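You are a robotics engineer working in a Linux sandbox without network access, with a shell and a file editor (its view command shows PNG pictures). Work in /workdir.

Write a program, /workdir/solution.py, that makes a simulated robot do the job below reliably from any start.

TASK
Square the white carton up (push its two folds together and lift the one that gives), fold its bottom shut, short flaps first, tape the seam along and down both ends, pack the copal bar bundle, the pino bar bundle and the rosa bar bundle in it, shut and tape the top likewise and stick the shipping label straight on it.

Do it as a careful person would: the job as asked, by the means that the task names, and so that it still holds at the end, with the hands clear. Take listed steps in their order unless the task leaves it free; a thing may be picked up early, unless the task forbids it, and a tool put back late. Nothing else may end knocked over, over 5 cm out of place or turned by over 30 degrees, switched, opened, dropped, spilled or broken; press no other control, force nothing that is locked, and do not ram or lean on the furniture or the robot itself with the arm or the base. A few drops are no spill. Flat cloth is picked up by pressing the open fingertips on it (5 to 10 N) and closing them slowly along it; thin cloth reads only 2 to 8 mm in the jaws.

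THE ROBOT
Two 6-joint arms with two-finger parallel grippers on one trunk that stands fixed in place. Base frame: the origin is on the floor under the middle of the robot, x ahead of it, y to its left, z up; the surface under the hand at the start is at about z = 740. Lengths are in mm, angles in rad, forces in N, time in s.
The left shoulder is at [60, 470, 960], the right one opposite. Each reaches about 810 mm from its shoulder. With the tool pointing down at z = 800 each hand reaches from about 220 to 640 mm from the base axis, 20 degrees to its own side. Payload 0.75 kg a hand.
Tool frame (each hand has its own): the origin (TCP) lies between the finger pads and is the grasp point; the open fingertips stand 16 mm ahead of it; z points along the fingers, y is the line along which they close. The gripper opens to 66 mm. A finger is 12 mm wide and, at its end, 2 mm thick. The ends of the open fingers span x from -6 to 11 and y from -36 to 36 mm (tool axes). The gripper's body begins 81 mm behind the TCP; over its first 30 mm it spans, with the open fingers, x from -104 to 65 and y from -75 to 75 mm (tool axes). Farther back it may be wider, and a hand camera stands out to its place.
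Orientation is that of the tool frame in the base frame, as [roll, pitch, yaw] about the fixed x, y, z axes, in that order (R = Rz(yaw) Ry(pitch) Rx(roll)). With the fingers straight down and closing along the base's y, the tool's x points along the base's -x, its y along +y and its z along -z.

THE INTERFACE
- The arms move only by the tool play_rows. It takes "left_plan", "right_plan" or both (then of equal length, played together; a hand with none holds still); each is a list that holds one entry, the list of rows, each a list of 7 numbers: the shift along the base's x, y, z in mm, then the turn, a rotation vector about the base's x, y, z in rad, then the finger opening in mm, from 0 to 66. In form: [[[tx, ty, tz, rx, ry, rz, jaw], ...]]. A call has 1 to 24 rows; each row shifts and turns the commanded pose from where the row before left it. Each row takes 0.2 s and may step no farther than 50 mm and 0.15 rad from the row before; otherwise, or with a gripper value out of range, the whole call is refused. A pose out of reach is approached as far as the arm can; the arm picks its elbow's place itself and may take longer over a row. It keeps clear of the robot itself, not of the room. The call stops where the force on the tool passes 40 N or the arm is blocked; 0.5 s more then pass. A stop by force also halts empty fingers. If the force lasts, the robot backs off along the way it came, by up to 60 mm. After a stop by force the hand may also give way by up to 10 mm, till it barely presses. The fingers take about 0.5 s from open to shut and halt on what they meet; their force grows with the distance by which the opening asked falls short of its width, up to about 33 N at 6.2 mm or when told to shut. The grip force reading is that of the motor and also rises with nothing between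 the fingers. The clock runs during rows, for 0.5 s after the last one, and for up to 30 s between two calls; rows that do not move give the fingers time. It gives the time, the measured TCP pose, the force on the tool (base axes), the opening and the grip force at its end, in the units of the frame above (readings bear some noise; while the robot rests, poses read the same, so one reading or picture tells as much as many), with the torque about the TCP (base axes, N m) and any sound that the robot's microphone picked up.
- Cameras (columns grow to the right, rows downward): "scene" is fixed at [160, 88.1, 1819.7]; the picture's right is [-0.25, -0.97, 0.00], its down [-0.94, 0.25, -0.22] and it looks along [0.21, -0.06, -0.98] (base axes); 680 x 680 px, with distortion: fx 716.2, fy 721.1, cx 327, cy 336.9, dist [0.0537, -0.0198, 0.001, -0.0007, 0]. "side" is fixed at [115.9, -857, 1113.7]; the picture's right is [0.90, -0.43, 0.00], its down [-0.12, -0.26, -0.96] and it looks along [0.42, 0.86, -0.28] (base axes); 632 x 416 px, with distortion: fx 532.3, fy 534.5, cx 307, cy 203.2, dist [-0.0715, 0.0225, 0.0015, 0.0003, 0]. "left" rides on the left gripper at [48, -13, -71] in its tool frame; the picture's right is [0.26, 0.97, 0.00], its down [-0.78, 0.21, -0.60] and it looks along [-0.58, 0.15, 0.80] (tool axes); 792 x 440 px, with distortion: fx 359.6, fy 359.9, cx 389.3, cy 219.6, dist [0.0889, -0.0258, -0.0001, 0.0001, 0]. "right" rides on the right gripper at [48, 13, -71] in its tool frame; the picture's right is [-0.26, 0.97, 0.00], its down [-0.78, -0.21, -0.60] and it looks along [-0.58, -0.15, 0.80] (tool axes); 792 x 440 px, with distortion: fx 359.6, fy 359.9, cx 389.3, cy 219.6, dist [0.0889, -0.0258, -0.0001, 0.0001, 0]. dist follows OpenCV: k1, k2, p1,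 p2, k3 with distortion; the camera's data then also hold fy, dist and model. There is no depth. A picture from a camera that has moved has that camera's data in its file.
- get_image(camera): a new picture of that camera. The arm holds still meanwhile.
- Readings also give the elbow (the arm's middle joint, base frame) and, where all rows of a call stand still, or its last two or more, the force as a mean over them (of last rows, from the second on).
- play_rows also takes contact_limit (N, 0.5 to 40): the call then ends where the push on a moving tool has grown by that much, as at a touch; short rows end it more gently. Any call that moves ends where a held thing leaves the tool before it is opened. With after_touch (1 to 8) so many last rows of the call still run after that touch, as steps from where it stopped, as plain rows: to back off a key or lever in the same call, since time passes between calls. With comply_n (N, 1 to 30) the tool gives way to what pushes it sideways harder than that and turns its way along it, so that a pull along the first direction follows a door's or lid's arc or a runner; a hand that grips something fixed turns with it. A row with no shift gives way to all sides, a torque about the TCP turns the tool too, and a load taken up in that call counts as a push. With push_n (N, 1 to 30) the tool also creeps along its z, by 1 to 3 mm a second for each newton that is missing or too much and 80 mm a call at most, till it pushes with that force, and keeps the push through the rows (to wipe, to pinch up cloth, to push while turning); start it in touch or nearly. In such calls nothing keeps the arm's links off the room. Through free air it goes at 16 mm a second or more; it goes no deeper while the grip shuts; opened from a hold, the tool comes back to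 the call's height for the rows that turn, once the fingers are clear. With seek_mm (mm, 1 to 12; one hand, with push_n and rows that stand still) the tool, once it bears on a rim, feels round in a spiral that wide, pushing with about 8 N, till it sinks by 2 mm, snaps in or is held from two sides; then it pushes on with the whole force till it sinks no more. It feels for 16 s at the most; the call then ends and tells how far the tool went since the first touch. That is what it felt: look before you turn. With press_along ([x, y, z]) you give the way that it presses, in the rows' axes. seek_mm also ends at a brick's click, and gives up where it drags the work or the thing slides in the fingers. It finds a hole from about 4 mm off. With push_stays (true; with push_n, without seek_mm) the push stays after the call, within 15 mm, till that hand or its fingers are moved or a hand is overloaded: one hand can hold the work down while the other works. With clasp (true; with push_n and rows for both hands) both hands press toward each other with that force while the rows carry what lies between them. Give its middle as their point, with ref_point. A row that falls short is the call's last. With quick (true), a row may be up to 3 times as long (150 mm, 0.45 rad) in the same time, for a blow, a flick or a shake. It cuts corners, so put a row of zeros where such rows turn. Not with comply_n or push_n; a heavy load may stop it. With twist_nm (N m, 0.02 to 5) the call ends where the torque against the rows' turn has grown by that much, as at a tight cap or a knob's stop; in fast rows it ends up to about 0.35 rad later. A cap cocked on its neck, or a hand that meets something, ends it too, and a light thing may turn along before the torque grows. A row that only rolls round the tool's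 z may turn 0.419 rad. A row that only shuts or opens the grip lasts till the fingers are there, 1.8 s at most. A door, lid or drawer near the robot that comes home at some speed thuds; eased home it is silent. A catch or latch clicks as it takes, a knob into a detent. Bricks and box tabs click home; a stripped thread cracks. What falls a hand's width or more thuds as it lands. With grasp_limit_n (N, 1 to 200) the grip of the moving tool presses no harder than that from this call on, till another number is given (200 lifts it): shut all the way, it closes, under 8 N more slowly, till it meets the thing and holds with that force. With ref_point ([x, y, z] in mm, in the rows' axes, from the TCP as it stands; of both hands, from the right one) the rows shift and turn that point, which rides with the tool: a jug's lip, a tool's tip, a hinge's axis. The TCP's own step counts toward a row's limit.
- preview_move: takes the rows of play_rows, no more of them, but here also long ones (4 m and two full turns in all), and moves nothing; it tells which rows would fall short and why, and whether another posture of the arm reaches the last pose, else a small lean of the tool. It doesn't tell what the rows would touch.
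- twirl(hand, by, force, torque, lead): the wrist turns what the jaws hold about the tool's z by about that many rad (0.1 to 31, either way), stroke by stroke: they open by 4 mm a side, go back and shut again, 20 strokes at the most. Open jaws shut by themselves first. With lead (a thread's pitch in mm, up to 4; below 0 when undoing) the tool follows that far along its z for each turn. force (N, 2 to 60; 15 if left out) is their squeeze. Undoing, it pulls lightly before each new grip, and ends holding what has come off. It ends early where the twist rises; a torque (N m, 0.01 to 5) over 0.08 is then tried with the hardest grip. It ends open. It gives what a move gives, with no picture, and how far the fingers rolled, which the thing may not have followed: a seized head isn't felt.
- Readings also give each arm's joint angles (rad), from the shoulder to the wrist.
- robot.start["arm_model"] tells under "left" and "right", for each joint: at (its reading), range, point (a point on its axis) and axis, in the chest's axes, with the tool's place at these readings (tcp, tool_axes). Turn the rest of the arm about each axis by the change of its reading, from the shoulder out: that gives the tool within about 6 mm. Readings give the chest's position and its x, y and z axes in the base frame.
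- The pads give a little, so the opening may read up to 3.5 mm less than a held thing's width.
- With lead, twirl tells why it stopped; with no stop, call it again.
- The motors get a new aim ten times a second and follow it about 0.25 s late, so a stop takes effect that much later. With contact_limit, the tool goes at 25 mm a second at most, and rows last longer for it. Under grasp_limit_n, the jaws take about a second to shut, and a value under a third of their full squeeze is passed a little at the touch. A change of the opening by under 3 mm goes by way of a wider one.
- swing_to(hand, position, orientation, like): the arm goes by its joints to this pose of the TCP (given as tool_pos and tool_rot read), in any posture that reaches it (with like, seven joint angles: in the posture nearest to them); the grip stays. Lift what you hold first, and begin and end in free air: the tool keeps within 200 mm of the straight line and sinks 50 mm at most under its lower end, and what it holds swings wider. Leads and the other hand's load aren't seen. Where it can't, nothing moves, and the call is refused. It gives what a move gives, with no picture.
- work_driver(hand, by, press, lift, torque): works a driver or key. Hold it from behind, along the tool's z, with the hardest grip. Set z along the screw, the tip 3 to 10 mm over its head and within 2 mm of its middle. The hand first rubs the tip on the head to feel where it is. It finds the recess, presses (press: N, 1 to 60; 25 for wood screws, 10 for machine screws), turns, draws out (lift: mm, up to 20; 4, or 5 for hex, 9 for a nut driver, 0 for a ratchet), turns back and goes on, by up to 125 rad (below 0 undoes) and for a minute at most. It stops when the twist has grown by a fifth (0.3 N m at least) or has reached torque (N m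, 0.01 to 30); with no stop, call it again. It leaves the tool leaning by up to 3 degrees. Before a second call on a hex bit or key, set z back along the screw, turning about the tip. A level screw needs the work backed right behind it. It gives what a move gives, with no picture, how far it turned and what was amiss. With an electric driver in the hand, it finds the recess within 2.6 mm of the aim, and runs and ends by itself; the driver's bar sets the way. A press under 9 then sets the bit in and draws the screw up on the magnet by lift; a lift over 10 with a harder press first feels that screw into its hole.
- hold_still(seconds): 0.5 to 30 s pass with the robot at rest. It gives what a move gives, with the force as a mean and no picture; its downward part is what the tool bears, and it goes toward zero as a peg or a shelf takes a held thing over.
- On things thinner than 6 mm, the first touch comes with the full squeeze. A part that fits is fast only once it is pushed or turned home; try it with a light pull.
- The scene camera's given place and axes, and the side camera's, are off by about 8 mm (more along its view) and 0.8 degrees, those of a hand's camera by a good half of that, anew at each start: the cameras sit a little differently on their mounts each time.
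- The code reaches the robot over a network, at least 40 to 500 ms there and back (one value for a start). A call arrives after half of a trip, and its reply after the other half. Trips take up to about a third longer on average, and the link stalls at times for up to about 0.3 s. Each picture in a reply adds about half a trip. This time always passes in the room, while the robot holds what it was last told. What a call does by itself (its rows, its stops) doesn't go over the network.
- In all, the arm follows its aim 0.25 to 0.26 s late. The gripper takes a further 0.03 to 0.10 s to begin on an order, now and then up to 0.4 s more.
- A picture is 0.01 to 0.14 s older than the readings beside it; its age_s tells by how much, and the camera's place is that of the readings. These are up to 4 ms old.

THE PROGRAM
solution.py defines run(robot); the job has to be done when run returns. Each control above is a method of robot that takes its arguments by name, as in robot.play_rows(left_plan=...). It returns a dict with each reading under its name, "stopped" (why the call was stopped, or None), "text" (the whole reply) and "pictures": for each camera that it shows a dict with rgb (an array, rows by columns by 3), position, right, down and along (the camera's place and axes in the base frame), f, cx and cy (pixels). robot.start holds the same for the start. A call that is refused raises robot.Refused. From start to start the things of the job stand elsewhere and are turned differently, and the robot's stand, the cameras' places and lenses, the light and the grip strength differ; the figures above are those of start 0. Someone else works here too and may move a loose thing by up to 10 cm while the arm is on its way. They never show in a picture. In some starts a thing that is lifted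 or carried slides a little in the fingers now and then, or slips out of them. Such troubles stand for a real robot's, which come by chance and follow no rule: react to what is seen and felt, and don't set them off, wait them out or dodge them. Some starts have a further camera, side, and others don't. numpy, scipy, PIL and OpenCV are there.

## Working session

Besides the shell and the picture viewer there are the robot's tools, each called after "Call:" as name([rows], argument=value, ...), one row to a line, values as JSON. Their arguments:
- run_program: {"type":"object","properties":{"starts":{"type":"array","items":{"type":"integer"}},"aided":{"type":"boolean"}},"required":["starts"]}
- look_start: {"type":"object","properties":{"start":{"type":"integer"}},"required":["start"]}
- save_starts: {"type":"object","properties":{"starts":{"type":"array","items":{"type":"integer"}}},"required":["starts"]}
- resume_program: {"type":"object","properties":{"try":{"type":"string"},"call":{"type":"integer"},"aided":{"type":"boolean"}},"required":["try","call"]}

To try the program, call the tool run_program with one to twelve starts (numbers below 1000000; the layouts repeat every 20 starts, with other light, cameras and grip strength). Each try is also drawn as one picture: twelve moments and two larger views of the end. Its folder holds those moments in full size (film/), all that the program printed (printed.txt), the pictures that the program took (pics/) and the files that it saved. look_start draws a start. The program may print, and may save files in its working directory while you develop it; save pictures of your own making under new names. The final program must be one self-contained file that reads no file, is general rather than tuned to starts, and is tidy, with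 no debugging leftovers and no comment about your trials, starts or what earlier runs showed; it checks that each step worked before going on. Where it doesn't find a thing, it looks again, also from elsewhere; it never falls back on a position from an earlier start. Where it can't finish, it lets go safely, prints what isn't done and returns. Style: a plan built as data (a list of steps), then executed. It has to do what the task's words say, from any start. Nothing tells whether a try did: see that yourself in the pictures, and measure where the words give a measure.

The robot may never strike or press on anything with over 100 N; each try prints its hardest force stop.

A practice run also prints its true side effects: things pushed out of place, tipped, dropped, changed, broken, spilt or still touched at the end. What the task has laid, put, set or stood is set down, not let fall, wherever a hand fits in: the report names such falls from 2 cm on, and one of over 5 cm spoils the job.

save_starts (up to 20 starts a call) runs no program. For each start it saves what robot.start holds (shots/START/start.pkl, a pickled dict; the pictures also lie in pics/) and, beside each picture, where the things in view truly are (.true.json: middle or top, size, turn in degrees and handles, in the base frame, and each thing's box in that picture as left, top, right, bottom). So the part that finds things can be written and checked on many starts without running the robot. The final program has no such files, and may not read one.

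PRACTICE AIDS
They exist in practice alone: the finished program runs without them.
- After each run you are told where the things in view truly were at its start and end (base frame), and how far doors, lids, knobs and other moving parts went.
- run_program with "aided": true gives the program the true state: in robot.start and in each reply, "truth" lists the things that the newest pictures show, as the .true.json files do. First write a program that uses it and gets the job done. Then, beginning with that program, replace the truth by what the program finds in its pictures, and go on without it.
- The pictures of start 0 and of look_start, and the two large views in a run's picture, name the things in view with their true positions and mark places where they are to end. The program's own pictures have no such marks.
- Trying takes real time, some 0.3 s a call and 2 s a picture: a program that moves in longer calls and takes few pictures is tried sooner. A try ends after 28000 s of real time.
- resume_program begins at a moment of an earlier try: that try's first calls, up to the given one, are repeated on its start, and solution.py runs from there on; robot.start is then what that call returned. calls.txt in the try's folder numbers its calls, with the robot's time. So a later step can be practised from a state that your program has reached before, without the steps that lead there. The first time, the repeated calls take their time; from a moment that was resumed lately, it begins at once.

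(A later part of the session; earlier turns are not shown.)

Call:
run_program(starts=[50,51,52,53,59,61,62,63,66,67], aided=true)

```text
start 50: the program ran to its end; ended at 1226 s after 496 calls; force stops 0; side effects: none; picture: runs/071_start50/film.png
truly, at the start (base frame, mm): white carton middle [293.0, -84.0, 742.0], turned -73.0 degrees; copal bar bundle middle [321.0, 84.0, 753.0], turned -96.0 degrees; white carton inside top [253.0, -96.0, 808.0], turned -73.0 degrees; pino bar bundle middle [318.0, 175.0, 753.0], turned -91.0 degrees; rosa bar bundle middle [381.0, 285.0, 753.0], turned -94.0 degrees; shipping label middle [500.0, 154.0, 815.0], turned -76.0 degrees; white carton front top flap middle [371.0, -60.0, 742.0], turned to 0.0 degrees (shut 90.0, open 0.0); white carton left top flap middle [355.0, -23.0, 748.0], turned to 0.0 degrees (shut 90.0, open 0.0); white carton left wall middle [281.0, -45.0, 748.0], turned to 2.0 degrees (shut 90.0, open 0.0); white carton back wall middle [330.0, -208.0, 750.0], turned to 178.0 degrees (shut 90.0, open 0.0); white carton back top flap middle [408.0, -184.0, 750.0], turned to 0.0 degrees (shut 90.0, open 0.0); white carton front bottom flap middle [215.0, -107.0, 742.0], turned to 0.0 degrees (shut 90.0, open 0.0); white carton left bottom flap middle [207.0, -68.0, 748.0], turned to 0.0 degrees (shut 90.0, open 0.0); white carton right top flap middle [416.0, -224.0, 744.0], turned to -0.0 degrees (shut 90.0, open 0.0); white carton back bottom flap middle [253.0, -231.0, 750.0], turned to 0.0 degrees (shut 90.0, open 0.0); leaflet middle [614.0, -179.0, 873.0], turned -89.0 degrees
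truly, at the end (base frame, mm): white carton middle [285.0, -225.0, 790.0], turned 123.0 degrees; copal bar bundle middle [295.0, -206.0, 760.0], turned 33.0 degrees; white carton inside top [341.0, -189.0, 748.0], turned 123.0 degrees; pino bar bundle middle [376.0, -155.0, 760.0], turned -147.0 degrees; rosa bar bundle middle [334.0, -180.0, 760.0], turned -148.0 degrees; shipping label middle [500.0, 154.0, 815.0], turned -76.0 degrees; white carton front top flap middle [264.0, -239.0, 860.0], turned to -47.8 degrees (shut 90.0, open 0.0); white carton right top flap middle [301.0, -124.0, 833.0], turned to 92.2 degrees (shut 90.0, open 0.0); white carton back top flap middle [415.0, -135.0, 860.0], turned to -48.0 degrees (shut 90.0, open 0.0); white carton right wall middle [282.0, -97.0, 790.0], turned to 87.2 degrees (shut 90.0, open 0.0); white carton left top flap middle [378.0, -249.0, 835.0], turned to 88.8 degrees (shut 90.0, open 0.0); white carton back wall middle [394.0, -148.0, 790.0], turned to 92.8 degrees (shut 90.0, open 0.0); white carton left wall middle [398.0, -276.0, 790.0], turned to 87.2 degrees (shut 90.0, open 0.0); white carton front bottom flap middle [313.0, -207.0, 742.0], turned to 90.0 degrees (shut 90.0, open 0.0); white carton back bottom flap middle [366.0, -166.0, 742.0], turned to 90.0 degrees (shut 90.0, open 0.0); white carton left bottom flap middle [378.0, -249.0, 745.0], turned to 89.6 degrees (shut 90.0, open 0.0)
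truly, parts that move: white carton front top flap turns from 90 (shut) to 0 (open) degrees: 0 at the start, -77.7 to 2.6 on the way, -47.8 at the end; white carton left top flap turns from 90 (shut) to 0 (open) degrees: 0 at the start, 0 to 147 on the way, 88.8 at the end; white carton left wall turns from 90 (shut) to 0 (open) degrees: 2 at the start, 2 to 135 on the way, 87.2 at the end; white carton back wall turns from 90 (shut) to 0 (open) degrees: 178 at the start, 45 to 178 on the way, 92.8 at the end; white carton back top flap turns from 90 (shut) to 0 (open) degrees: 0 at the start, -77.4 to 0.3 on the way, -48 at the end; white carton front bottom flap turns from 90 (shut) to 0 (open) degrees: 0 at the start, 0 to 90.4 on the way, 90 at the end; white carton left bottom flap turns from 90 (shut) to 0 (open) degrees: 0 at the start, -0.3 to 145.9 on the way, 89.6 at the end; white carton right top flap turns from 90 (shut) to 0 (open) degrees: -0 at the start, -0 to 152.3 on the way, 92.2 at the end

start 51: the program ran to its end; ended at 1507 s after 750 calls; force stops 0; side effects: none; picture: runs/071_start51/film.png
truly, at the start (base frame, mm): white carton middle [455.0, -188.0, 742.0], turned -84.0 degrees; copal bar bundle middle [458.0, 188.0, 753.0], turned 104.0 degrees; white carton inside top [413.0, -192.0, 808.0], turned -84.0 degrees; pino bar bundle middle [346.0, -4.0, 753.0], turned -91.0 degrees; rosa bar bundle middle [353.0, 75.0, 753.0], turned -87.0 degrees; shipping label middle [514.0, 32.0, 815.0], turned -95.0 degrees; white carton front bottom flap middle [374.0, -196.0, 742.0], turned to 0.0 degrees (shut 90.0, open 0.0); white carton left bottom flap middle [373.0, -156.0, 748.0], turned to 0.0 degrees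 (shut 90.0, open 0.0); white carton back bottom flap middle [388.0, -326.0, 750.0], turned to 0.0 degrees (shut 90.0, open 0.0); white carton left wall middle [450.0, -148.0, 748.0], turned to 2.0 degrees (shut 90.0, open 0.0); white carton back wall middle [469.0, -317.0, 750.0], turned to 178.0 degrees (shut 90.0, open 0.0); white carton right bottom flap middle [396.0, -365.0, 744.0], turned to -0.0 degrees (shut 90.0, open 0.0); white carton left top flap middle [527.0, -140.0, 748.0], turned to 0.0 degrees (shut 90.0, open 0.0); white carton front top flap middle [536.0, -179.0, 742.0], turned to 0.0 degrees (shut 90.0, open 0.0); white carton back top flap middle [549.0, -308.0, 750.0], turned to 0.0 degrees (shut 90.0, open 0.0); red tape gun middle [421.0, -509.0, 769.0], turned 6.0 degrees
truly, at the end (base frame, mm): white carton middle [316.0, -193.0, 790.0], turned 133.0 degrees; pino bar bundle middle [393.0, -108.0, 760.0], turned -137.0 degrees; shipping label middle [342.0, -161.0, 840.0], turned -137.0 degrees; red tape gun middle [415.0, -511.0, 769.0], turned 6.0 degrees; clear sliding lid middle [365.0, 618.0, 749.0], turned -90.0 degrees; canela bar bundle middle [535.0, 613.0, 757.0], turned 0.0 degrees; white carton left top flap middle [412.0, -200.0, 834.0], turned to 89.9 degrees (shut 90.0, open 0.0); white carton front top flap middle [341.0, -171.0, 838.0], turned to 90.3 degrees (shut 90.0, open 0.0); white carton left wall middle [436.0, -223.0, 790.0], turned to 87.1 degrees (shut 90.0, open 0.0); white carton back top flap middle [385.0, -120.0, 838.0], turned to 90.2 degrees (shut 90.0, open 0.0)
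truly, parts that move: white carton front bottom flap turns from 90 (shut) to 0 (open) degrees: 0 at the start, -0.4 to 90.4 on the way, 90 at the end; white carton left bottom flap turns from 90 (shut) to 0 (open) degrees: 0 at the start, -0.7 to 146.9 on the way, 89.6 at the end; white carton back bottom flap turns from 90 (shut) to 0 (open) degrees: 0 at the start, -1.3 to 90.4 on the way, 90 at the end; white carton left wall turns from 90 (shut) to 0 (open) degrees: 2 at the start, 2 to 135 on the way, 87.1 at the end; white carton back wall turns from 90 (shut) to 0 (open) degrees: 178 at the start, 45 to 178 on the way, 92.9 at the end; white carton right bottom flap turns from 90 (shut) to 0 (open) degrees: -0 at the start, -1.3 to 152.6 on the way, 89.7 at the end; white carton left top flap turns from 90 (shut) to 0 (open) degrees: 0 at the start, 0 to 146.9 on the way, 89.9 at the end; white carton front top flap turns from 90 (shut) to 0 (open) degrees: 0 at the start, -79.2 to 90.4 on the way, 90.3 at the end

start 52: the program ran to its end; ended at 1209 s after 581 calls; force stops 1, the hardest at 40 N; side effects: none; picture: runs/071_start52/film.png
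truly, at the start (base frame, mm): white carton middle [446.0, -233.0, 742.0], turned -80.0 degrees; copal bar bundle middle [343.0, -68.0, 753.0], turned -93.0 degrees; white carton inside top [405.0, -240.0, 808.0], turned -80.0 degrees; pino bar bundle middle [360.0, 3.0, 753.0], turned -99.0 degrees; rosa bar bundle middle [330.0, 162.0, 753.0], turned 55.0 degrees; shipping label middle [516.0, -31.0, 815.0], turned -79.0 degrees; white carton left bottom flap middle [363.0, -207.0, 748.0], turned to 0.0 degrees (shut 90.0, open 0.0); white carton front bottom flap middle [366.0, -247.0, 742.0], turned to 0.0 degrees (shut 90.0, open 0.0); white carton left wall middle [439.0, -194.0, 748.0], turned to 2.0 degrees (shut 90.0, open 0.0); white carton back bottom flap middle [389.0, -375.0, 750.0], turned to 0.0 degrees (shut 90.0, open 0.0); white carton left top flap middle [515.0, -180.0, 748.0], turned to 0.0 degrees (shut 90.0, open 0.0); white carton back wall middle [469.0, -361.0, 750.0], turned to 178.0 degrees (shut 90.0, open 0.0); label feeder middle [553.0, -24.0, 777.0], turned -79.0 degrees; white carton front top flap middle [526.0, -219.0, 742.0], turned to 0.0 degrees (shut 90.0, open 0.0); white carton right bottom flap middle [400.0, -414.0, 744.0], turned to -0.0 degrees (shut 90.0, open 0.0); white carton back top flap middle [549.0, -347.0, 750.0], turned to 0.0 degrees (shut 90.0, open 0.0)
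truly, at the end (base frame, mm): white carton middle [311.0, -240.0, 790.0], turned 122.0 degrees; shipping label middle [345.0, -216.0, 840.0], turned -152.0 degrees; white carton left top flap middle [406.0, -265.0, 834.0], turned to 89.9 degrees (shut 90.0, open 0.0); white carton left wall middle [424.0, -293.0, 790.0], turned to 88.8 degrees (shut 90.0, open 0.0); white carton front top flap middle [339.0, -222.0, 838.0], turned to 90.3 degrees (shut 90.0, open 0.0); red tape gun middle [465.0, -647.0, 769.0], turned 4.0 degrees; white carton back top flap middle [395.0, -184.0, 838.0], turned to 90.2 degrees (shut 90.0, open 0.0); white carton right top flap middle [328.0, -140.0, 833.0], turned to 91.7 degrees (shut 90.0, open 0.0); white carton back wall middle [423.0, -166.0, 790.0], turned to 91.2 degrees (shut 90.0, open 0.0)
truly, parts that move: white carton left bottom flap turns from 90 (shut) to 0 (open) degrees: 0 at the start, -1.3 to 145.7 on the way, 89.6 at the end; white carton front bottom flap turns from 90 (shut) to 0 (open) degrees: 0 at the start, 0 to 90.2 on the way, 90 at the end; white carton left wall turns from 90 (shut) to 0 (open) degrees: 2 at the start, 2 to 135 on the way, 88.8 at the end; white carton back bottom flap turns from 90 (shut) to 0 (open) degrees: 0 at the start, -1 to 90.5 on the way, 90 at the end; white carton left top flap turns from 90 (shut) to 0 (open) degrees: 0 at the start, 0 to 146.9 on the way, 89.9 at the end; white carton back wall turns from 90 (shut) to 0 (open) degrees: 178 at the start, 45 to 178 on the way, 91.2 at the end; white carton front top flap turns from 90 (shut) to 0 (open) degrees: 0 at the start, -63.9 to 90.4 on the way, 90.3 at the end; white carton right bottom flap turns from 90 (shut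) to 0 (open) degrees: -0 at the start, -1.4 to 153.2 on the way, 89.6 at the end

start 53: the program ran to its end; ended at 1174 s after 614 calls; force stops 0; side effects: none; picture: runs/071_start53/film.png
truly, at the start (base frame, mm): white carton middle [449.0, -223.0, 742.0], turned -85.0 degrees; copal bar bundle middle [340.0, -18.0, 753.0], turned -82.0 degrees; white carton inside top [407.0, -227.0, 808.0], turned -85.0 degrees; pino bar bundle middle [363.0, 47.0, 753.0], turned -90.0 degrees; rosa bar bundle middle [366.0, 208.0, 753.0], turned -165.0 degrees; shipping label middle [510.0, 9.0, 815.0], turned -88.0 degrees; white carton back bottom flap middle [380.0, -360.0, 750.0], turned to 0.0 degrees (shut 90.0, open 0.0); white carton back wall middle [461.0, -353.0, 750.0], turned to 178.0 degrees (shut 90.0, open 0.0); white carton front bottom flap middle [368.0, -231.0, 742.0], turned to 0.0 degrees (shut 90.0, open 0.0); white carton left bottom flap middle [368.0, -191.0, 748.0], turned to 0.0 degrees (shut 90.0, open 0.0); white carton right bottom flap middle [388.0, -400.0, 744.0], turned to -0.0 degrees (shut 90.0, open 0.0); white carton left wall middle [445.0, -183.0, 748.0], turned to 2.0 degrees (shut 90.0, open 0.0); white carton back top flap middle [542.0, -345.0, 750.0], turned to 0.0 degrees (shut 90.0, open 0.0); white carton front top flap middle [530.0, -216.0, 742.0], turned to 0.0 degrees (shut 90.0, open 0.0); white carton left top flap middle [522.0, -176.0, 748.0], turned to 0.0 degrees (shut 90.0, open 0.0); leaflet middle [734.0, -241.0, 873.0], turned -90.0 degrees
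truly, at the end (base frame, mm): white carton middle [317.0, -197.0, 790.0], turned 132.0 degrees; pino bar bundle middle [393.0, -110.0, 760.0], turned -138.0 degrees; shipping label middle [340.0, -165.0, 840.0], turned -141.0 degrees; clear sliding lid middle [365.0, 618.0, 749.0], turned -90.0 degrees; red tape gun middle [518.0, -561.0, 769.0], turned 13.0 degrees; white carton left top flap middle [414.0, -206.0, 834.0], turned to 90.0 degrees (shut 90.0, open 0.0); canela bar bundle middle [535.0, 613.0, 757.0], turned 0.0 degrees; white carton front top flap middle [341.0, -175.0, 838.0], turned to 90.3 degrees (shut 90.0, open 0.0); white carton left wall middle [437.0, -230.0, 790.0], turned to 88.3 degrees (shut 90.0, open 0.0); white carton back top flap middle [389.0, -127.0, 838.0], turned to 90.3 degrees (shut 90.0, open 0.0)
truly, parts that move: white carton back bottom flap turns from 90 (shut) to 0 (open) degrees: 0 at the start, -0.3 to 90.4 on the way, 90 at the end; white carton back wall turns from 90 (shut) to 0 (open) degrees: 178 at the start, 45 to 178 on the way, 91.7 at the end; white carton front bottom flap turns from 90 (shut) to 0 (open) degrees: 0 at the start, -0.2 to 90.4 on the way, 90 at the end; white carton left bottom flap turns from 90 (shut) to 0 (open) degrees: 0 at the start, -1.2 to 146.4 on the way, 89.6 at the end; white carton right bottom flap turns from 90 (shut) to 0 (open) degrees: -0 at the start, -1.4 to 152.5 on the way, 89.7 at the end; white carton left wall turns from 90 (shut) to 0 (open) degrees: 2 at the start, 2 to 135 on the way, 88.3 at the end; white carton back top flap turns from 90 (shut) to 0 (open) degrees: 0 at the start, -77.2 to 90.4 on the way, 90.3 at the end; white carton front top flap turns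 from 90 (shut) to 0 (open) degrees: 0 at the start, -77.5 to 90.4 on the way, 90.3 at the end

start 59: the program ran to its end; ended at 1154 s after 481 calls; force stops 0; side effects: none; picture: runs/071_start59/film.png
truly, at the start (base frame, mm): white carton middle [356.0, -160.0, 742.0], turned -124.0 degrees; copal bar bundle middle [288.0, 9.0, 753.0], turned -80.0 degrees; white carton inside top [321.0, -137.0, 808.0], turned -124.0 degrees; pino bar bundle middle [332.0, 84.0, 753.0], turned -93.0 degrees; rosa bar bundle middle [302.0, 226.0, 753.0], turned 26.0 degrees; shipping label middle [489.0, 104.0, 815.0], turned -75.0 degrees; white carton left bottom flap middle [314.0, -84.0, 748.0], turned to 0.0 degrees (shut 90.0, open 0.0); white carton left wall middle [378.0, -126.0, 748.0], turned to 2.0 degrees (shut 90.0, open 0.0); white carton front bottom flap middle [288.0, -115.0, 742.0], turned to 0.0 degrees (shut 90.0, open 0.0); white carton back wall middle [284.0, -268.0, 750.0], turned to 178.0 degrees (shut 90.0, open 0.0); white carton back bottom flap middle [217.0, -223.0, 750.0], turned to 0.0 degrees (shut 90.0, open 0.0); white carton left top flap middle [443.0, -169.0, 748.0], turned to 0.0 degrees (shut 90.0, open 0.0); white carton front top flap middle [424.0, -205.0, 742.0], turned to 0.0 degrees (shut 90.0, open 0.0); white carton back top flap middle [352.0, -313.0, 750.0], turned to 0.0 degrees (shut 90.0, open 0.0); label feeder middle [526.0, 113.0, 777.0], turned -75.0 degrees; leaflet middle [635.0, -206.0, 873.0], turned -89.0 degrees
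truly, at the end (base frame, mm): white carton middle [274.0, -220.0, 790.0], turned 125.0 degrees; copal bar bundle middle [288.0, -206.0, 760.0], turned 35.0 degrees; white carton inside top [329.0, -182.0, 748.0], turned 125.0 degrees; pino bar bundle middle [364.0, -148.0, 760.0], turned -146.0 degrees; rosa bar bundle middle [323.0, -170.0, 760.0], turned 36.0 degrees; shipping label middle [489.0, 104.0, 815.0], turned -75.0 degrees; white carton front top flap middle [255.0, -233.0, 861.0], turned to -46.0 degrees (shut 90.0, open 0.0); white carton right top flap middle [287.0, -120.0, 833.0], turned to 92.4 degrees (shut 90.0, open 0.0); white carton back top flap middle [402.0, -129.0, 862.0], turned to -44.5 degrees (shut 90.0, open 0.0); white carton right wall middle [268.0, -93.0, 790.0], turned to 89.2 degrees (shut 90.0, open 0.0); white carton left top flap middle [371.0, -242.0, 835.0], turned to 88.4 degrees (shut 90.0, open 0.0); white carton left wall middle [390.0, -269.0, 790.0], turned to 89.2 degrees (shut 90.0, open 0.0); white carton back wall middle [383.0, -142.0, 790.0], turned to 90.8 degrees (shut 90.0, open 0.0); white carton front bottom flap middle [302.0, -201.0, 742.0], turned to 90.0 degrees (shut 90.0, open 0.0); white carton left bottom flap middle [371.0, -242.0, 745.0], turned to 89.6 degrees (shut 90.0, open 0.0); white carton back bottom flap middle [356.0, -161.0, 742.0], turned to 90.0 degrees (shut 90.0, open 0.0)
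truly, parts that move: white carton left bottom flap turns from 90 (shut) to 0 (open) degrees: 0 at the start, -1.1 to 146.1 on the way, 89.6 at the end; white carton left wall turns from 90 (shut) to 0 (open) degrees: 2 at the start, 2 to 135 on the way, 89.2 at the end; white carton front bottom flap turns from 90 (shut) to 0 (open) degrees: 0 at the start, -1.3 to 90.4 on the way, 90 at the end; white carton back wall turns from 90 (shut) to 0 (open) degrees: 178 at the start, 45 to 178 on the way, 90.8 at the end; white carton back bottom flap turns from 90 (shut) to 0 (open) degrees: 0 at the start, -0.4 to 90.4 on the way, 90 at the end; white carton left top flap turns from 90 (shut) to 0 (open) degrees: 0 at the start, 0 to 146.7 on the way, 88.4 at the end; white carton front top flap turns from 90 (shut) to 0 (open) degrees: 0 at the start, -74.1 to 3 on the way, -46 at the end; white carton back top flap turns from 90 (shut) to 0 (open) degrees: 0 at the start, -71.3 to 0.6 on the way, -44.5 at the end

start 61: the program ran to its end; ended at 867 s after 450 calls; force stops 0; side effects: none; picture: runs/071_start61/film.png
truly, at the start (base frame, mm): white carton middle [391.0, -101.0, 742.0], turned -114.0 degrees; copal bar bundle middle [405.0, 73.0, 753.0], turned -89.0 degrees; white carton inside top [352.0, -84.0, 808.0], turned -114.0 degrees; pino bar bundle middle [351.0, 158.0, 753.0], turned -96.0 degrees; rosa bar bundle middle [362.0, 300.0, 753.0], turned 138.0 degrees; shipping label middle [544.0, 186.0, 815.0], turned -104.0 degrees; label feeder middle [581.0, 176.0, 777.0], turned -104.0 degrees; white carton left bottom flap middle [336.0, -33.0, 748.0], turned to 0.0 degrees (shut 90.0, open 0.0); white carton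 front bottom flap middle [316.0, -68.0, 742.0], turned to 0.0 degrees (shut 90.0, open 0.0); white carton back bottom flap middle [264.0, -186.0, 750.0], turned to 0.0 degrees (shut 90.0, open 0.0); white carton left wall middle [407.0, -64.0, 748.0], turned to 2.0 degrees (shut 90.0, open 0.0); white carton back wall middle [338.0, -219.0, 750.0], turned to 178.0 degrees (shut 90.0, open 0.0); white carton right bottom flap middle [251.0, -225.0, 744.0], turned to -0.0 degrees (shut 90.0, open 0.0); white carton right wall middle [322.0, -256.0, 744.0], turned to 2.0 degrees (shut 90.0, open 0.0); white carton left top flap middle [478.0, -95.0, 748.0], turned to 0.0 degrees (shut 90.0, open 0.0); white carton front top flap middle [465.0, -134.0, 742.0], turned to 0.0 degrees (shut 90.0, open 0.0)
truly, at the end (base frame, mm): white carton middle [302.0, -222.0, 790.0], turned 131.0 degrees; pino bar bundle middle [383.0, -140.0, 760.0], turned -139.0 degrees; shipping label middle [330.0, -195.0, 840.0], turned -139.0 degrees; red tape gun middle [427.0, -465.0, 769.0], turned -13.0 degrees; white carton left top flap middle [399.0, -233.0, 834.0], turned to 89.9 degrees (shut 90.0, open 0.0); white carton front top flap middle [327.0, -200.0, 838.0], turned to 90.3 degrees (shut 90.0, open 0.0); white carton left wall middle [421.0, -257.0, 790.0], turned to 88.1 degrees (shut 90.0, open 0.0); clear sliding lid middle [365.0, 718.0, 749.0], turned -90.0 degrees; white carton back top flap middle [375.0, -153.0, 838.0], turned to 90.2 degrees (shut 90.0, open 0.0); canela bar bundle middle [535.0, 713.0, 757.0], turned 0.0 degrees; white carton front bottom flap middle [327.0, -200.0, 742.0], turned to 90.0 degrees (shut 90.0, open 0.0); white carton right top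 flap middle [303.0, -120.0, 833.0], turned to 91.8 degrees (shut 90.0, open 0.0)
truly, parts that move: white carton left bottom flap turns from 90 (shut) to 0 (open) degrees: 0 at the start, -1 to 146.7 on the way, 89.6 at the end; white carton front bottom flap turns from 90 (shut) to 0 (open) degrees: 0 at the start, 0 to 90.4 on the way, 90 at the end; white carton back bottom flap turns from 90 (shut) to 0 (open) degrees: 0 at the start, -0.6 to 90.4 on the way, 90 at the end; white carton left wall turns from 90 (shut) to 0 (open) degrees: 2 at the start, 2 to 135 on the way, 88.1 at the end; white carton back wall turns from 90 (shut) to 0 (open) degrees: 178 at the start, 45 to 178 on the way, 91.9 at the end; white carton right bottom flap turns from 90 (shut) to 0 (open) degrees: -0 at the start, -1.4 to 152.5 on the way, 89.7 at the end; white carton right wall turns from 90 (shut) to 0 (open) degrees: 2 at the start, 2 to 135 on the way, 88.1 at the end; white carton left top flap turns from 90 (shut) to 0 (open) degrees: 0 at the start, 0 to 147.2 on the way, 89.9 at the end

start 62: the program ran to its end; ended at 958 s after 476 calls; force stops 0; side effects: none; picture: runs/071_start62/film.png
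truly, at the start (base frame, mm): white carton middle [399.0, -104.0, 742.0], turned -87.0 degrees; copal bar bundle middle [290.0, 90.0, 753.0], turned -89.0 degrees; white carton inside top [357.0, -106.0, 808.0], turned -87.0 degrees; pino bar bundle middle [289.0, 142.0, 753.0], turned -90.0 degrees; rosa bar bundle middle [345.0, 267.0, 753.0], turned 101.0 degrees; shipping label middle [472.0, 112.0, 815.0], turned -87.0 degrees; white carton left bottom flap middle [319.0, -68.0, 748.0], turned to 0.0 degrees (shut 90.0, open 0.0); white carton front bottom flap middle [317.0, -108.0, 742.0], turned to 0.0 degrees (shut 90.0, open 0.0); white carton left wall middle [397.0, -64.0, 748.0], turned to 2.0 degrees (shut 90.0, open 0.0); white carton back bottom flap middle [323.0, -238.0, 750.0], turned to 0.0 degrees (shut 90.0, open 0.0); white carton left top flap middle [474.0, -61.0, 748.0], turned to 0.0 degrees (shut 90.0, open 0.0); white carton back wall middle [405.0, -234.0, 750.0], turned to 178.0 degrees (shut 90.0, open 0.0); white carton front top flap middle [480.0, -101.0, 742.0], turned to 0.0 degrees (shut 90.0, open 0.0); white carton right bottom flap middle [329.0, -278.0, 744.0], turned to -0.0 degrees (shut 90.0, open 0.0); white carton right wall middle [406.0, -274.0, 744.0], turned to 2.0 degrees (shut 90.0, open 0.0); white carton back top flap middle [486.0, -230.0, 750.0], turned to 0.0 degrees (shut 90.0, open 0.0)
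truly, at the end (base frame, mm): white carton middle [310.0, -225.0, 790.0], turned 131.0 degrees; pino bar bundle middle [390.0, -142.0, 760.0], turned 41.0 degrees; shipping label middle [338.0, -200.0, 840.0], turned -139.0 degrees; red tape gun middle [464.0, -477.0, 769.0], turned -12.0 degrees; white carton left top flap middle [405.0, -235.0, 834.0], turned to 90.0 degrees (shut 90.0, open 0.0); white carton front top flap middle [335.0, -203.0, 838.0], turned to 90.3 degrees (shut 90.0, open 0.0); white carton left wall middle [429.0, -259.0, 790.0], turned to 87.1 degrees (shut 90.0, open 0.0); clear sliding lid middle [315.0, 718.0, 749.0], turned -90.0 degrees; canela bar bundle middle [485.0, 713.0, 757.0], turned 0.0 degrees; white carton back top flap middle [381.0, -154.0, 838.0], turned to 90.3 degrees (shut 90.0, open 0.0); white carton front bottom flap middle [335.0, -203.0, 742.0], turned to 90.0 degrees (shut 90.0, open 0.0); white carton right top flap middle [311.0, -122.0, 833.0], turned to 91.3 degrees (shut 90.0, open 0.0)
truly, parts that move: white carton left bottom flap turns from 90 (shut) to 0 (open) degrees: 0 at the start, -0.1 to 147 on the way, 89.7 at the end; white carton front bottom flap turns from 90 (shut) to 0 (open) degrees: 0 at the start, -1.3 to 90.4 on the way, 90 at the end; white carton left wall turns from 90 (shut) to 0 (open) degrees: 2 at the start, 2 to 135 on the way, 87.1 at the end; white carton back bottom flap turns from 90 (shut) to 0 (open) degrees: 0 at the start, -0.5 to 90.4 on the way, 90 at the end; white carton left top flap turns from 90 (shut) to 0 (open) degrees: 0 at the start, 0 to 147.1 on the way, 90 at the end; white carton back wall turns from 90 (shut) to 0 (open) degrees: 178 at the start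, 45 to 178 on the way, 92.9 at the end; white carton front top flap turns from 90 (shut) to 0 (open) degrees: 0 at the start, -80.9 to 90.4 on the way, 90.3 at the end; white carton right bottom flap turns from 90 (shut) to 0 (open) degrees: -0 at the start, -1.2 to 152.9 on the way, 89.7 at the end

start 63: the program ran to its end; ended at 1085 s after 505 calls; force stops 0; side effects: none; picture: runs/071_start63/film.png
truly, at the start (base frame, mm): copal bar bundle middle [278.0, 37.0, 753.0], turned -90.0 degrees; white carton inside top [219.0, -126.0, 808.0], turned -86.0 degrees; pino bar bundle middle [299.0, 100.0, 753.0], turned -88.0 degrees; rosa bar bundle middle [351.0, 265.0, 753.0], turned -164.0 degrees; shipping label middle [474.0, 120.0, 815.0], turned -52.0 degrees; label feeder middle [504.0, 143.0, 777.0], turned -52.0 degrees; white carton left top flap middle [336.0, -77.0, 748.0], turned to 0.0 degrees (shut 90.0, open 0.0); white carton front top flap middle [342.0, -117.0, 742.0], turned to 0.0 degrees (shut 90.0, open 0.0); white carton left wall middle [258.0, -83.0, 748.0], turned to 2.0 degrees (shut 90.0, open 0.0); white carton back top flap middle [351.0, -247.0, 750.0], turned to 0.0 degrees (shut 90.0, open 0.0); white carton left bottom flap middle [181.0, -88.0, 748.0], turned to 0.0 degrees (shut 90.0, open 0.0); white carton back wall middle [270.0, -252.0, 750.0], turned to 178.0 degrees (shut 90.0, open 0.0); white carton front bottom flap middle [180.0, -128.0, 742.0], turned to 0.0 degrees (shut 90.0, open 0.0); white carton right top flap middle [350.0, -287.0, 744.0], turned to -0.0 degrees (shut 90.0, open 0.0); white carton right wall middle [273.0, -293.0, 744.0], turned to 2.0 degrees (shut 90.0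, open 0.0); white carton back bottom flap middle [189.0, -258.0, 750.0], turned to 0.0 degrees (shut 90.0, open 0.0)
truly, at the end (base frame, mm): white carton middle [277.0, -229.0, 790.0], turned 127.0 degrees; shipping label middle [310.0, -203.0, 840.0], turned -143.0 degrees; red tape gun middle [408.0, -542.0, 769.0], turned 11.0 degrees; white carton left top flap middle [373.0, -248.0, 834.0], turned to 90.0 degrees (shut 90.0, open 0.0); clear sliding lid middle [315.0, 668.0, 749.0], turned -90.0 degrees; white carton left wall middle [394.0, -274.0, 790.0], turned to 88.9 degrees (shut 90.0, open 0.0); white carton front top flap middle [303.0, -210.0, 838.0], turned to 90.3 degrees (shut 90.0, open 0.0); canela bar bundle middle [485.0, 663.0, 757.0], turned 0.0 degrees; white carton back top flap middle [356.0, -167.0, 838.0], turned to 90.2 degrees (shut 90.0, open 0.0); white carton front bottom flap middle [303.0, -210.0, 742.0], turned to 90.0 degrees (shut 90.0, open 0.0); white carton right top flap middle [286.0, -129.0, 833.0], turned to 91.5 degrees (shut 90.0, open 0.0); white carton back wall middle [382.0, -147.0, 790.0], turned to 91.1 degrees (shut 90.0, open 0.0)
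truly, parts that move: white carton left top flap turns from 90 (shut) to 0 (open) degrees: 0 at the start, 0 to 147.1 on the way, 90 at the end; white carton front top flap turns from 90 (shut) to 0 (open) degrees: 0 at the start, -74.4 to 90.4 on the way, 90.3 at the end; white carton left wall turns from 90 (shut) to 0 (open) degrees: 2 at the start, 2 to 135 on the way, 88.9 at the end; white carton back top flap turns from 90 (shut) to 0 (open) degrees: 0 at the start, -79.4 to 90.4 on the way, 90.2 at the end; white carton left bottom flap turns from 90 (shut) to 0 (open) degrees: 0 at the start, 0 to 146.5 on the way, 89.6 at the end; white carton back wall turns from 90 (shut) to 0 (open) degrees: 178 at the start, 45 to 178 on the way, 91.1 at the end; white carton front bottom flap turns from 90 (shut) to 0 (open) degrees: 0 at the start, -0.2 to 90.4 on the way, 90 at the end; white carton right top flap turns from 90 (shut) to 0 (open) degrees: -0 at the start, -0 to 152.1 on the way, 91.5 at the end

start 66: the program ran to its end; ended at 895 s after 473 calls; force stops 0; side effects: none; picture: runs/071_start66/film.png
truly, at the start (base frame, mm): white carton middle [298.0, -111.0, 742.0], turned -95.0 degrees; copal bar bundle middle [306.0, 66.0, 753.0], turned -93.0 degrees; white carton inside top [256.0, -107.0, 808.0], turned -95.0 degrees; pino bar bundle middle [328.0, 143.0, 753.0], turned -83.0 degrees; rosa bar bundle middle [290.0, 225.0, 753.0], turned -90.0 degrees; shipping label middle [487.0, 180.0, 815.0], turned -78.0 degrees; white carton left wall middle [301.0, -71.0, 748.0], turned to 2.0 degrees (shut 90.0, open 0.0); white carton left top flap middle [378.0, -77.0, 748.0], turned to 0.0 degrees (shut 90.0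, open 0.0); white carton front top flap middle [379.0, -117.0, 742.0], turned to 0.0 degrees (shut 90.0, open 0.0); label feeder middle [524.0, 188.0, 777.0], turned -78.0 degrees; white carton left bottom flap middle [224.0, -64.0, 748.0], turned to 0.0 degrees (shut 90.0, open 0.0); white carton back wall middle [287.0, -240.0, 750.0], turned to 178.0 degrees (shut 90.0, open 0.0); white carton back top flap middle [368.0, -247.0, 750.0], turned to 0.0 degrees (shut 90.0, open 0.0); white carton front bottom flap middle [217.0, -104.0, 742.0], turned to 0.0 degrees (shut 90.0, open 0.0); white carton back bottom flap middle [206.0, -234.0, 750.0], turned to 0.0 degrees (shut 90.0, open 0.0); leaflet middle [674.0, -169.0, 873.0], turned -92.0 degrees
truly, at the end (base frame, mm): white carton middle [282.0, -188.0, 790.0], turned 128.0 degrees; pino bar bundle middle [369.0, -113.0, 760.0], turned -142.0 degrees; shipping label middle [307.0, -161.0, 841.0], turned -141.0 degrees; red tape gun middle [384.0, -445.0, 769.0], turned 16.0 degrees; white carton left top flap middle [378.0, -203.0, 834.0], turned to 90.0 degrees (shut 90.0, open 0.0); clear sliding lid middle [315.0, 718.0, 749.0], turned -90.0 degrees; white carton left wall middle [400.0, -229.0, 790.0], turned to 88.2 degrees (shut 90.0, open 0.0); white carton front top flap middle [308.0, -168.0, 838.0], turned to 90.4 degrees (shut 90.0, open 0.0); canela bar bundle middle [485.0, 713.0, 757.0], turned 0.0 degrees; white carton back top flap middle [358.0, -123.0, 838.0], turned to 90.0 degrees (shut 90.0, open 0.0)
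truly, parts that move: white carton left wall turns from 90 (shut) to 0 (open) degrees: 2 at the start, 2 to 135 on the way, 88.2 at the end; white carton left top flap turns from 90 (shut) to 0 (open) degrees: 0 at the start, 0 to 146.8 on the way, 90 at the end; white carton front top flap turns from 90 (shut) to 0 (open) degrees: 0 at the start, -76.9 to 90.4 on the way, 90.4 at the end; white carton left bottom flap turns from 90 (shut) to 0 (open) degrees: 0 at the start, -1.4 to 146.4 on the way, 89.6 at the end; white carton back wall turns from 90 (shut) to 0 (open) degrees: 178 at the start, 45 to 178 on the way, 91.8 at the end; white carton back top flap turns from 90 (shut) to 0 (open) degrees: 0 at the start, -78.2 to 90.4 on the way, 90 at the end; white carton front bottom flap turns from 90 (shut) to 0 (open) degrees: 0 at the start, 0 to 90.4 on the way, 90 at the end; white carton back bottom flap turns from 90 (shut) to 0 (open) degrees: 0 at the start, -0.2 to 90.4 on the way, 90 at the end

start 67: the program ran to its end; ended at 932 s after 501 calls; force stops 0; side effects: none; picture: runs/071_start67/film.png
truly, at the start (base frame, mm): white carton middle [430.0, -221.0, 742.0], turned -87.0 degrees; copal bar bundle middle [352.0, -63.0, 753.0], turned -96.0 degrees; white carton inside top [388.0, -223.0, 808.0], turned -87.0 degrees; pino bar bundle middle [351.0, 29.0, 753.0], turned -112.0 degrees; rosa bar bundle middle [345.0, 203.0, 753.0], turned 83.0 degrees; shipping label middle [536.0, 111.0, 815.0], turned -81.0 degrees; white carton left bottom flap middle [350.0, -185.0, 748.0], turned to 0.0 degrees (shut 90.0, open 0.0); white carton front bottom flap middle [349.0, -226.0, 742.0], turned to 0.0 degrees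 (shut 90.0, open 0.0); white carton left wall middle [428.0, -181.0, 748.0], turned to 2.0 degrees (shut 90.0, open 0.0); white carton back bottom flap middle [356.0, -355.0, 750.0], turned to 0.0 degrees (shut 90.0, open 0.0); white carton left top flap middle [505.0, -177.0, 748.0], turned to 0.0 degrees (shut 90.0, open 0.0); white carton front top flap middle [511.0, -217.0, 742.0], turned to 0.0 degrees (shut 90.0, open 0.0); white carton back wall middle [437.0, -351.0, 750.0], turned to 178.0 degrees (shut 90.0, open 0.0); white carton right bottom flap middle [362.0, -395.0, 744.0], turned to -0.0 degrees (shut 90.0, open 0.0); white carton back top flap middle [518.0, -347.0, 750.0], turned to 0.0 degrees (shut 90.0, open 0.0); label feeder middle [574.0, 116.0, 777.0], turned -81.0 degrees
truly, at the end (base frame, mm): white carton middle [285.0, -225.0, 790.0], turned 128.0 degrees; pino bar bundle middle [369.0, -146.0, 760.0], turned -142.0 degrees; shipping label middle [312.0, -200.0, 840.0], turned -142.0 degrees; red tape gun middle [458.0, -534.0, 769.0], turned 2.0 degrees; white carton left top flap middle [382.0, -242.0, 834.0], turned to 90.0 degrees (shut 90.0, open 0.0); white carton left wall middle [403.0, -267.0, 790.0], turned to 89.0 degrees (shut 90.0, open 0.0); white carton front top flap middle [311.0, -205.0, 838.0], turned to 90.3 degrees (shut 90.0, open 0.0); white carton back top flap middle [363.0, -162.0, 838.0], turned to 90.2 degrees (shut 90.0, open 0.0); white carton right top flap middle [292.0, -125.0, 833.0], turned to 91.6 degrees (shut 90.0, open 0.0)
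truly, parts that move: white carton left bottom flap turns from 90 (shut) to 0 (open) degrees: 0 at the start, -0.7 to 146.9 on the way, 89.6 at the end; white carton front bottom flap turns from 90 (shut) to 0 (open) degrees: 0 at the start, 0 to 90.4 on the way, 90 at the end; white carton left wall turns from 90 (shut) to 0 (open) degrees: 2 at the start, 2 to 135 on the way, 89 at the end; white carton back bottom flap turns from 90 (shut) to 0 (open) degrees: 0 at the start, -2 to 90.4 on the way, 90 at the end; white carton left top flap turns from 90 (shut) to 0 (open) degrees: 0 at the start, 0 to 146.9 on the way, 90 at the end; white carton front top flap turns from 90 (shut) to 0 (open) degrees: 0 at the start, -77.2 to 90.4 on the way, 90.3 at the end; white carton back wall turns from 90 (shut) to 0 (open) degrees: 178 at the start, 45 to 178 on the way, 91 at the end; white carton right bottom flap turns from 90 (shut) to 0 (open) degrees: -0 at the start, -1.4 to 152.6 on the way, 89.7 at the end
```

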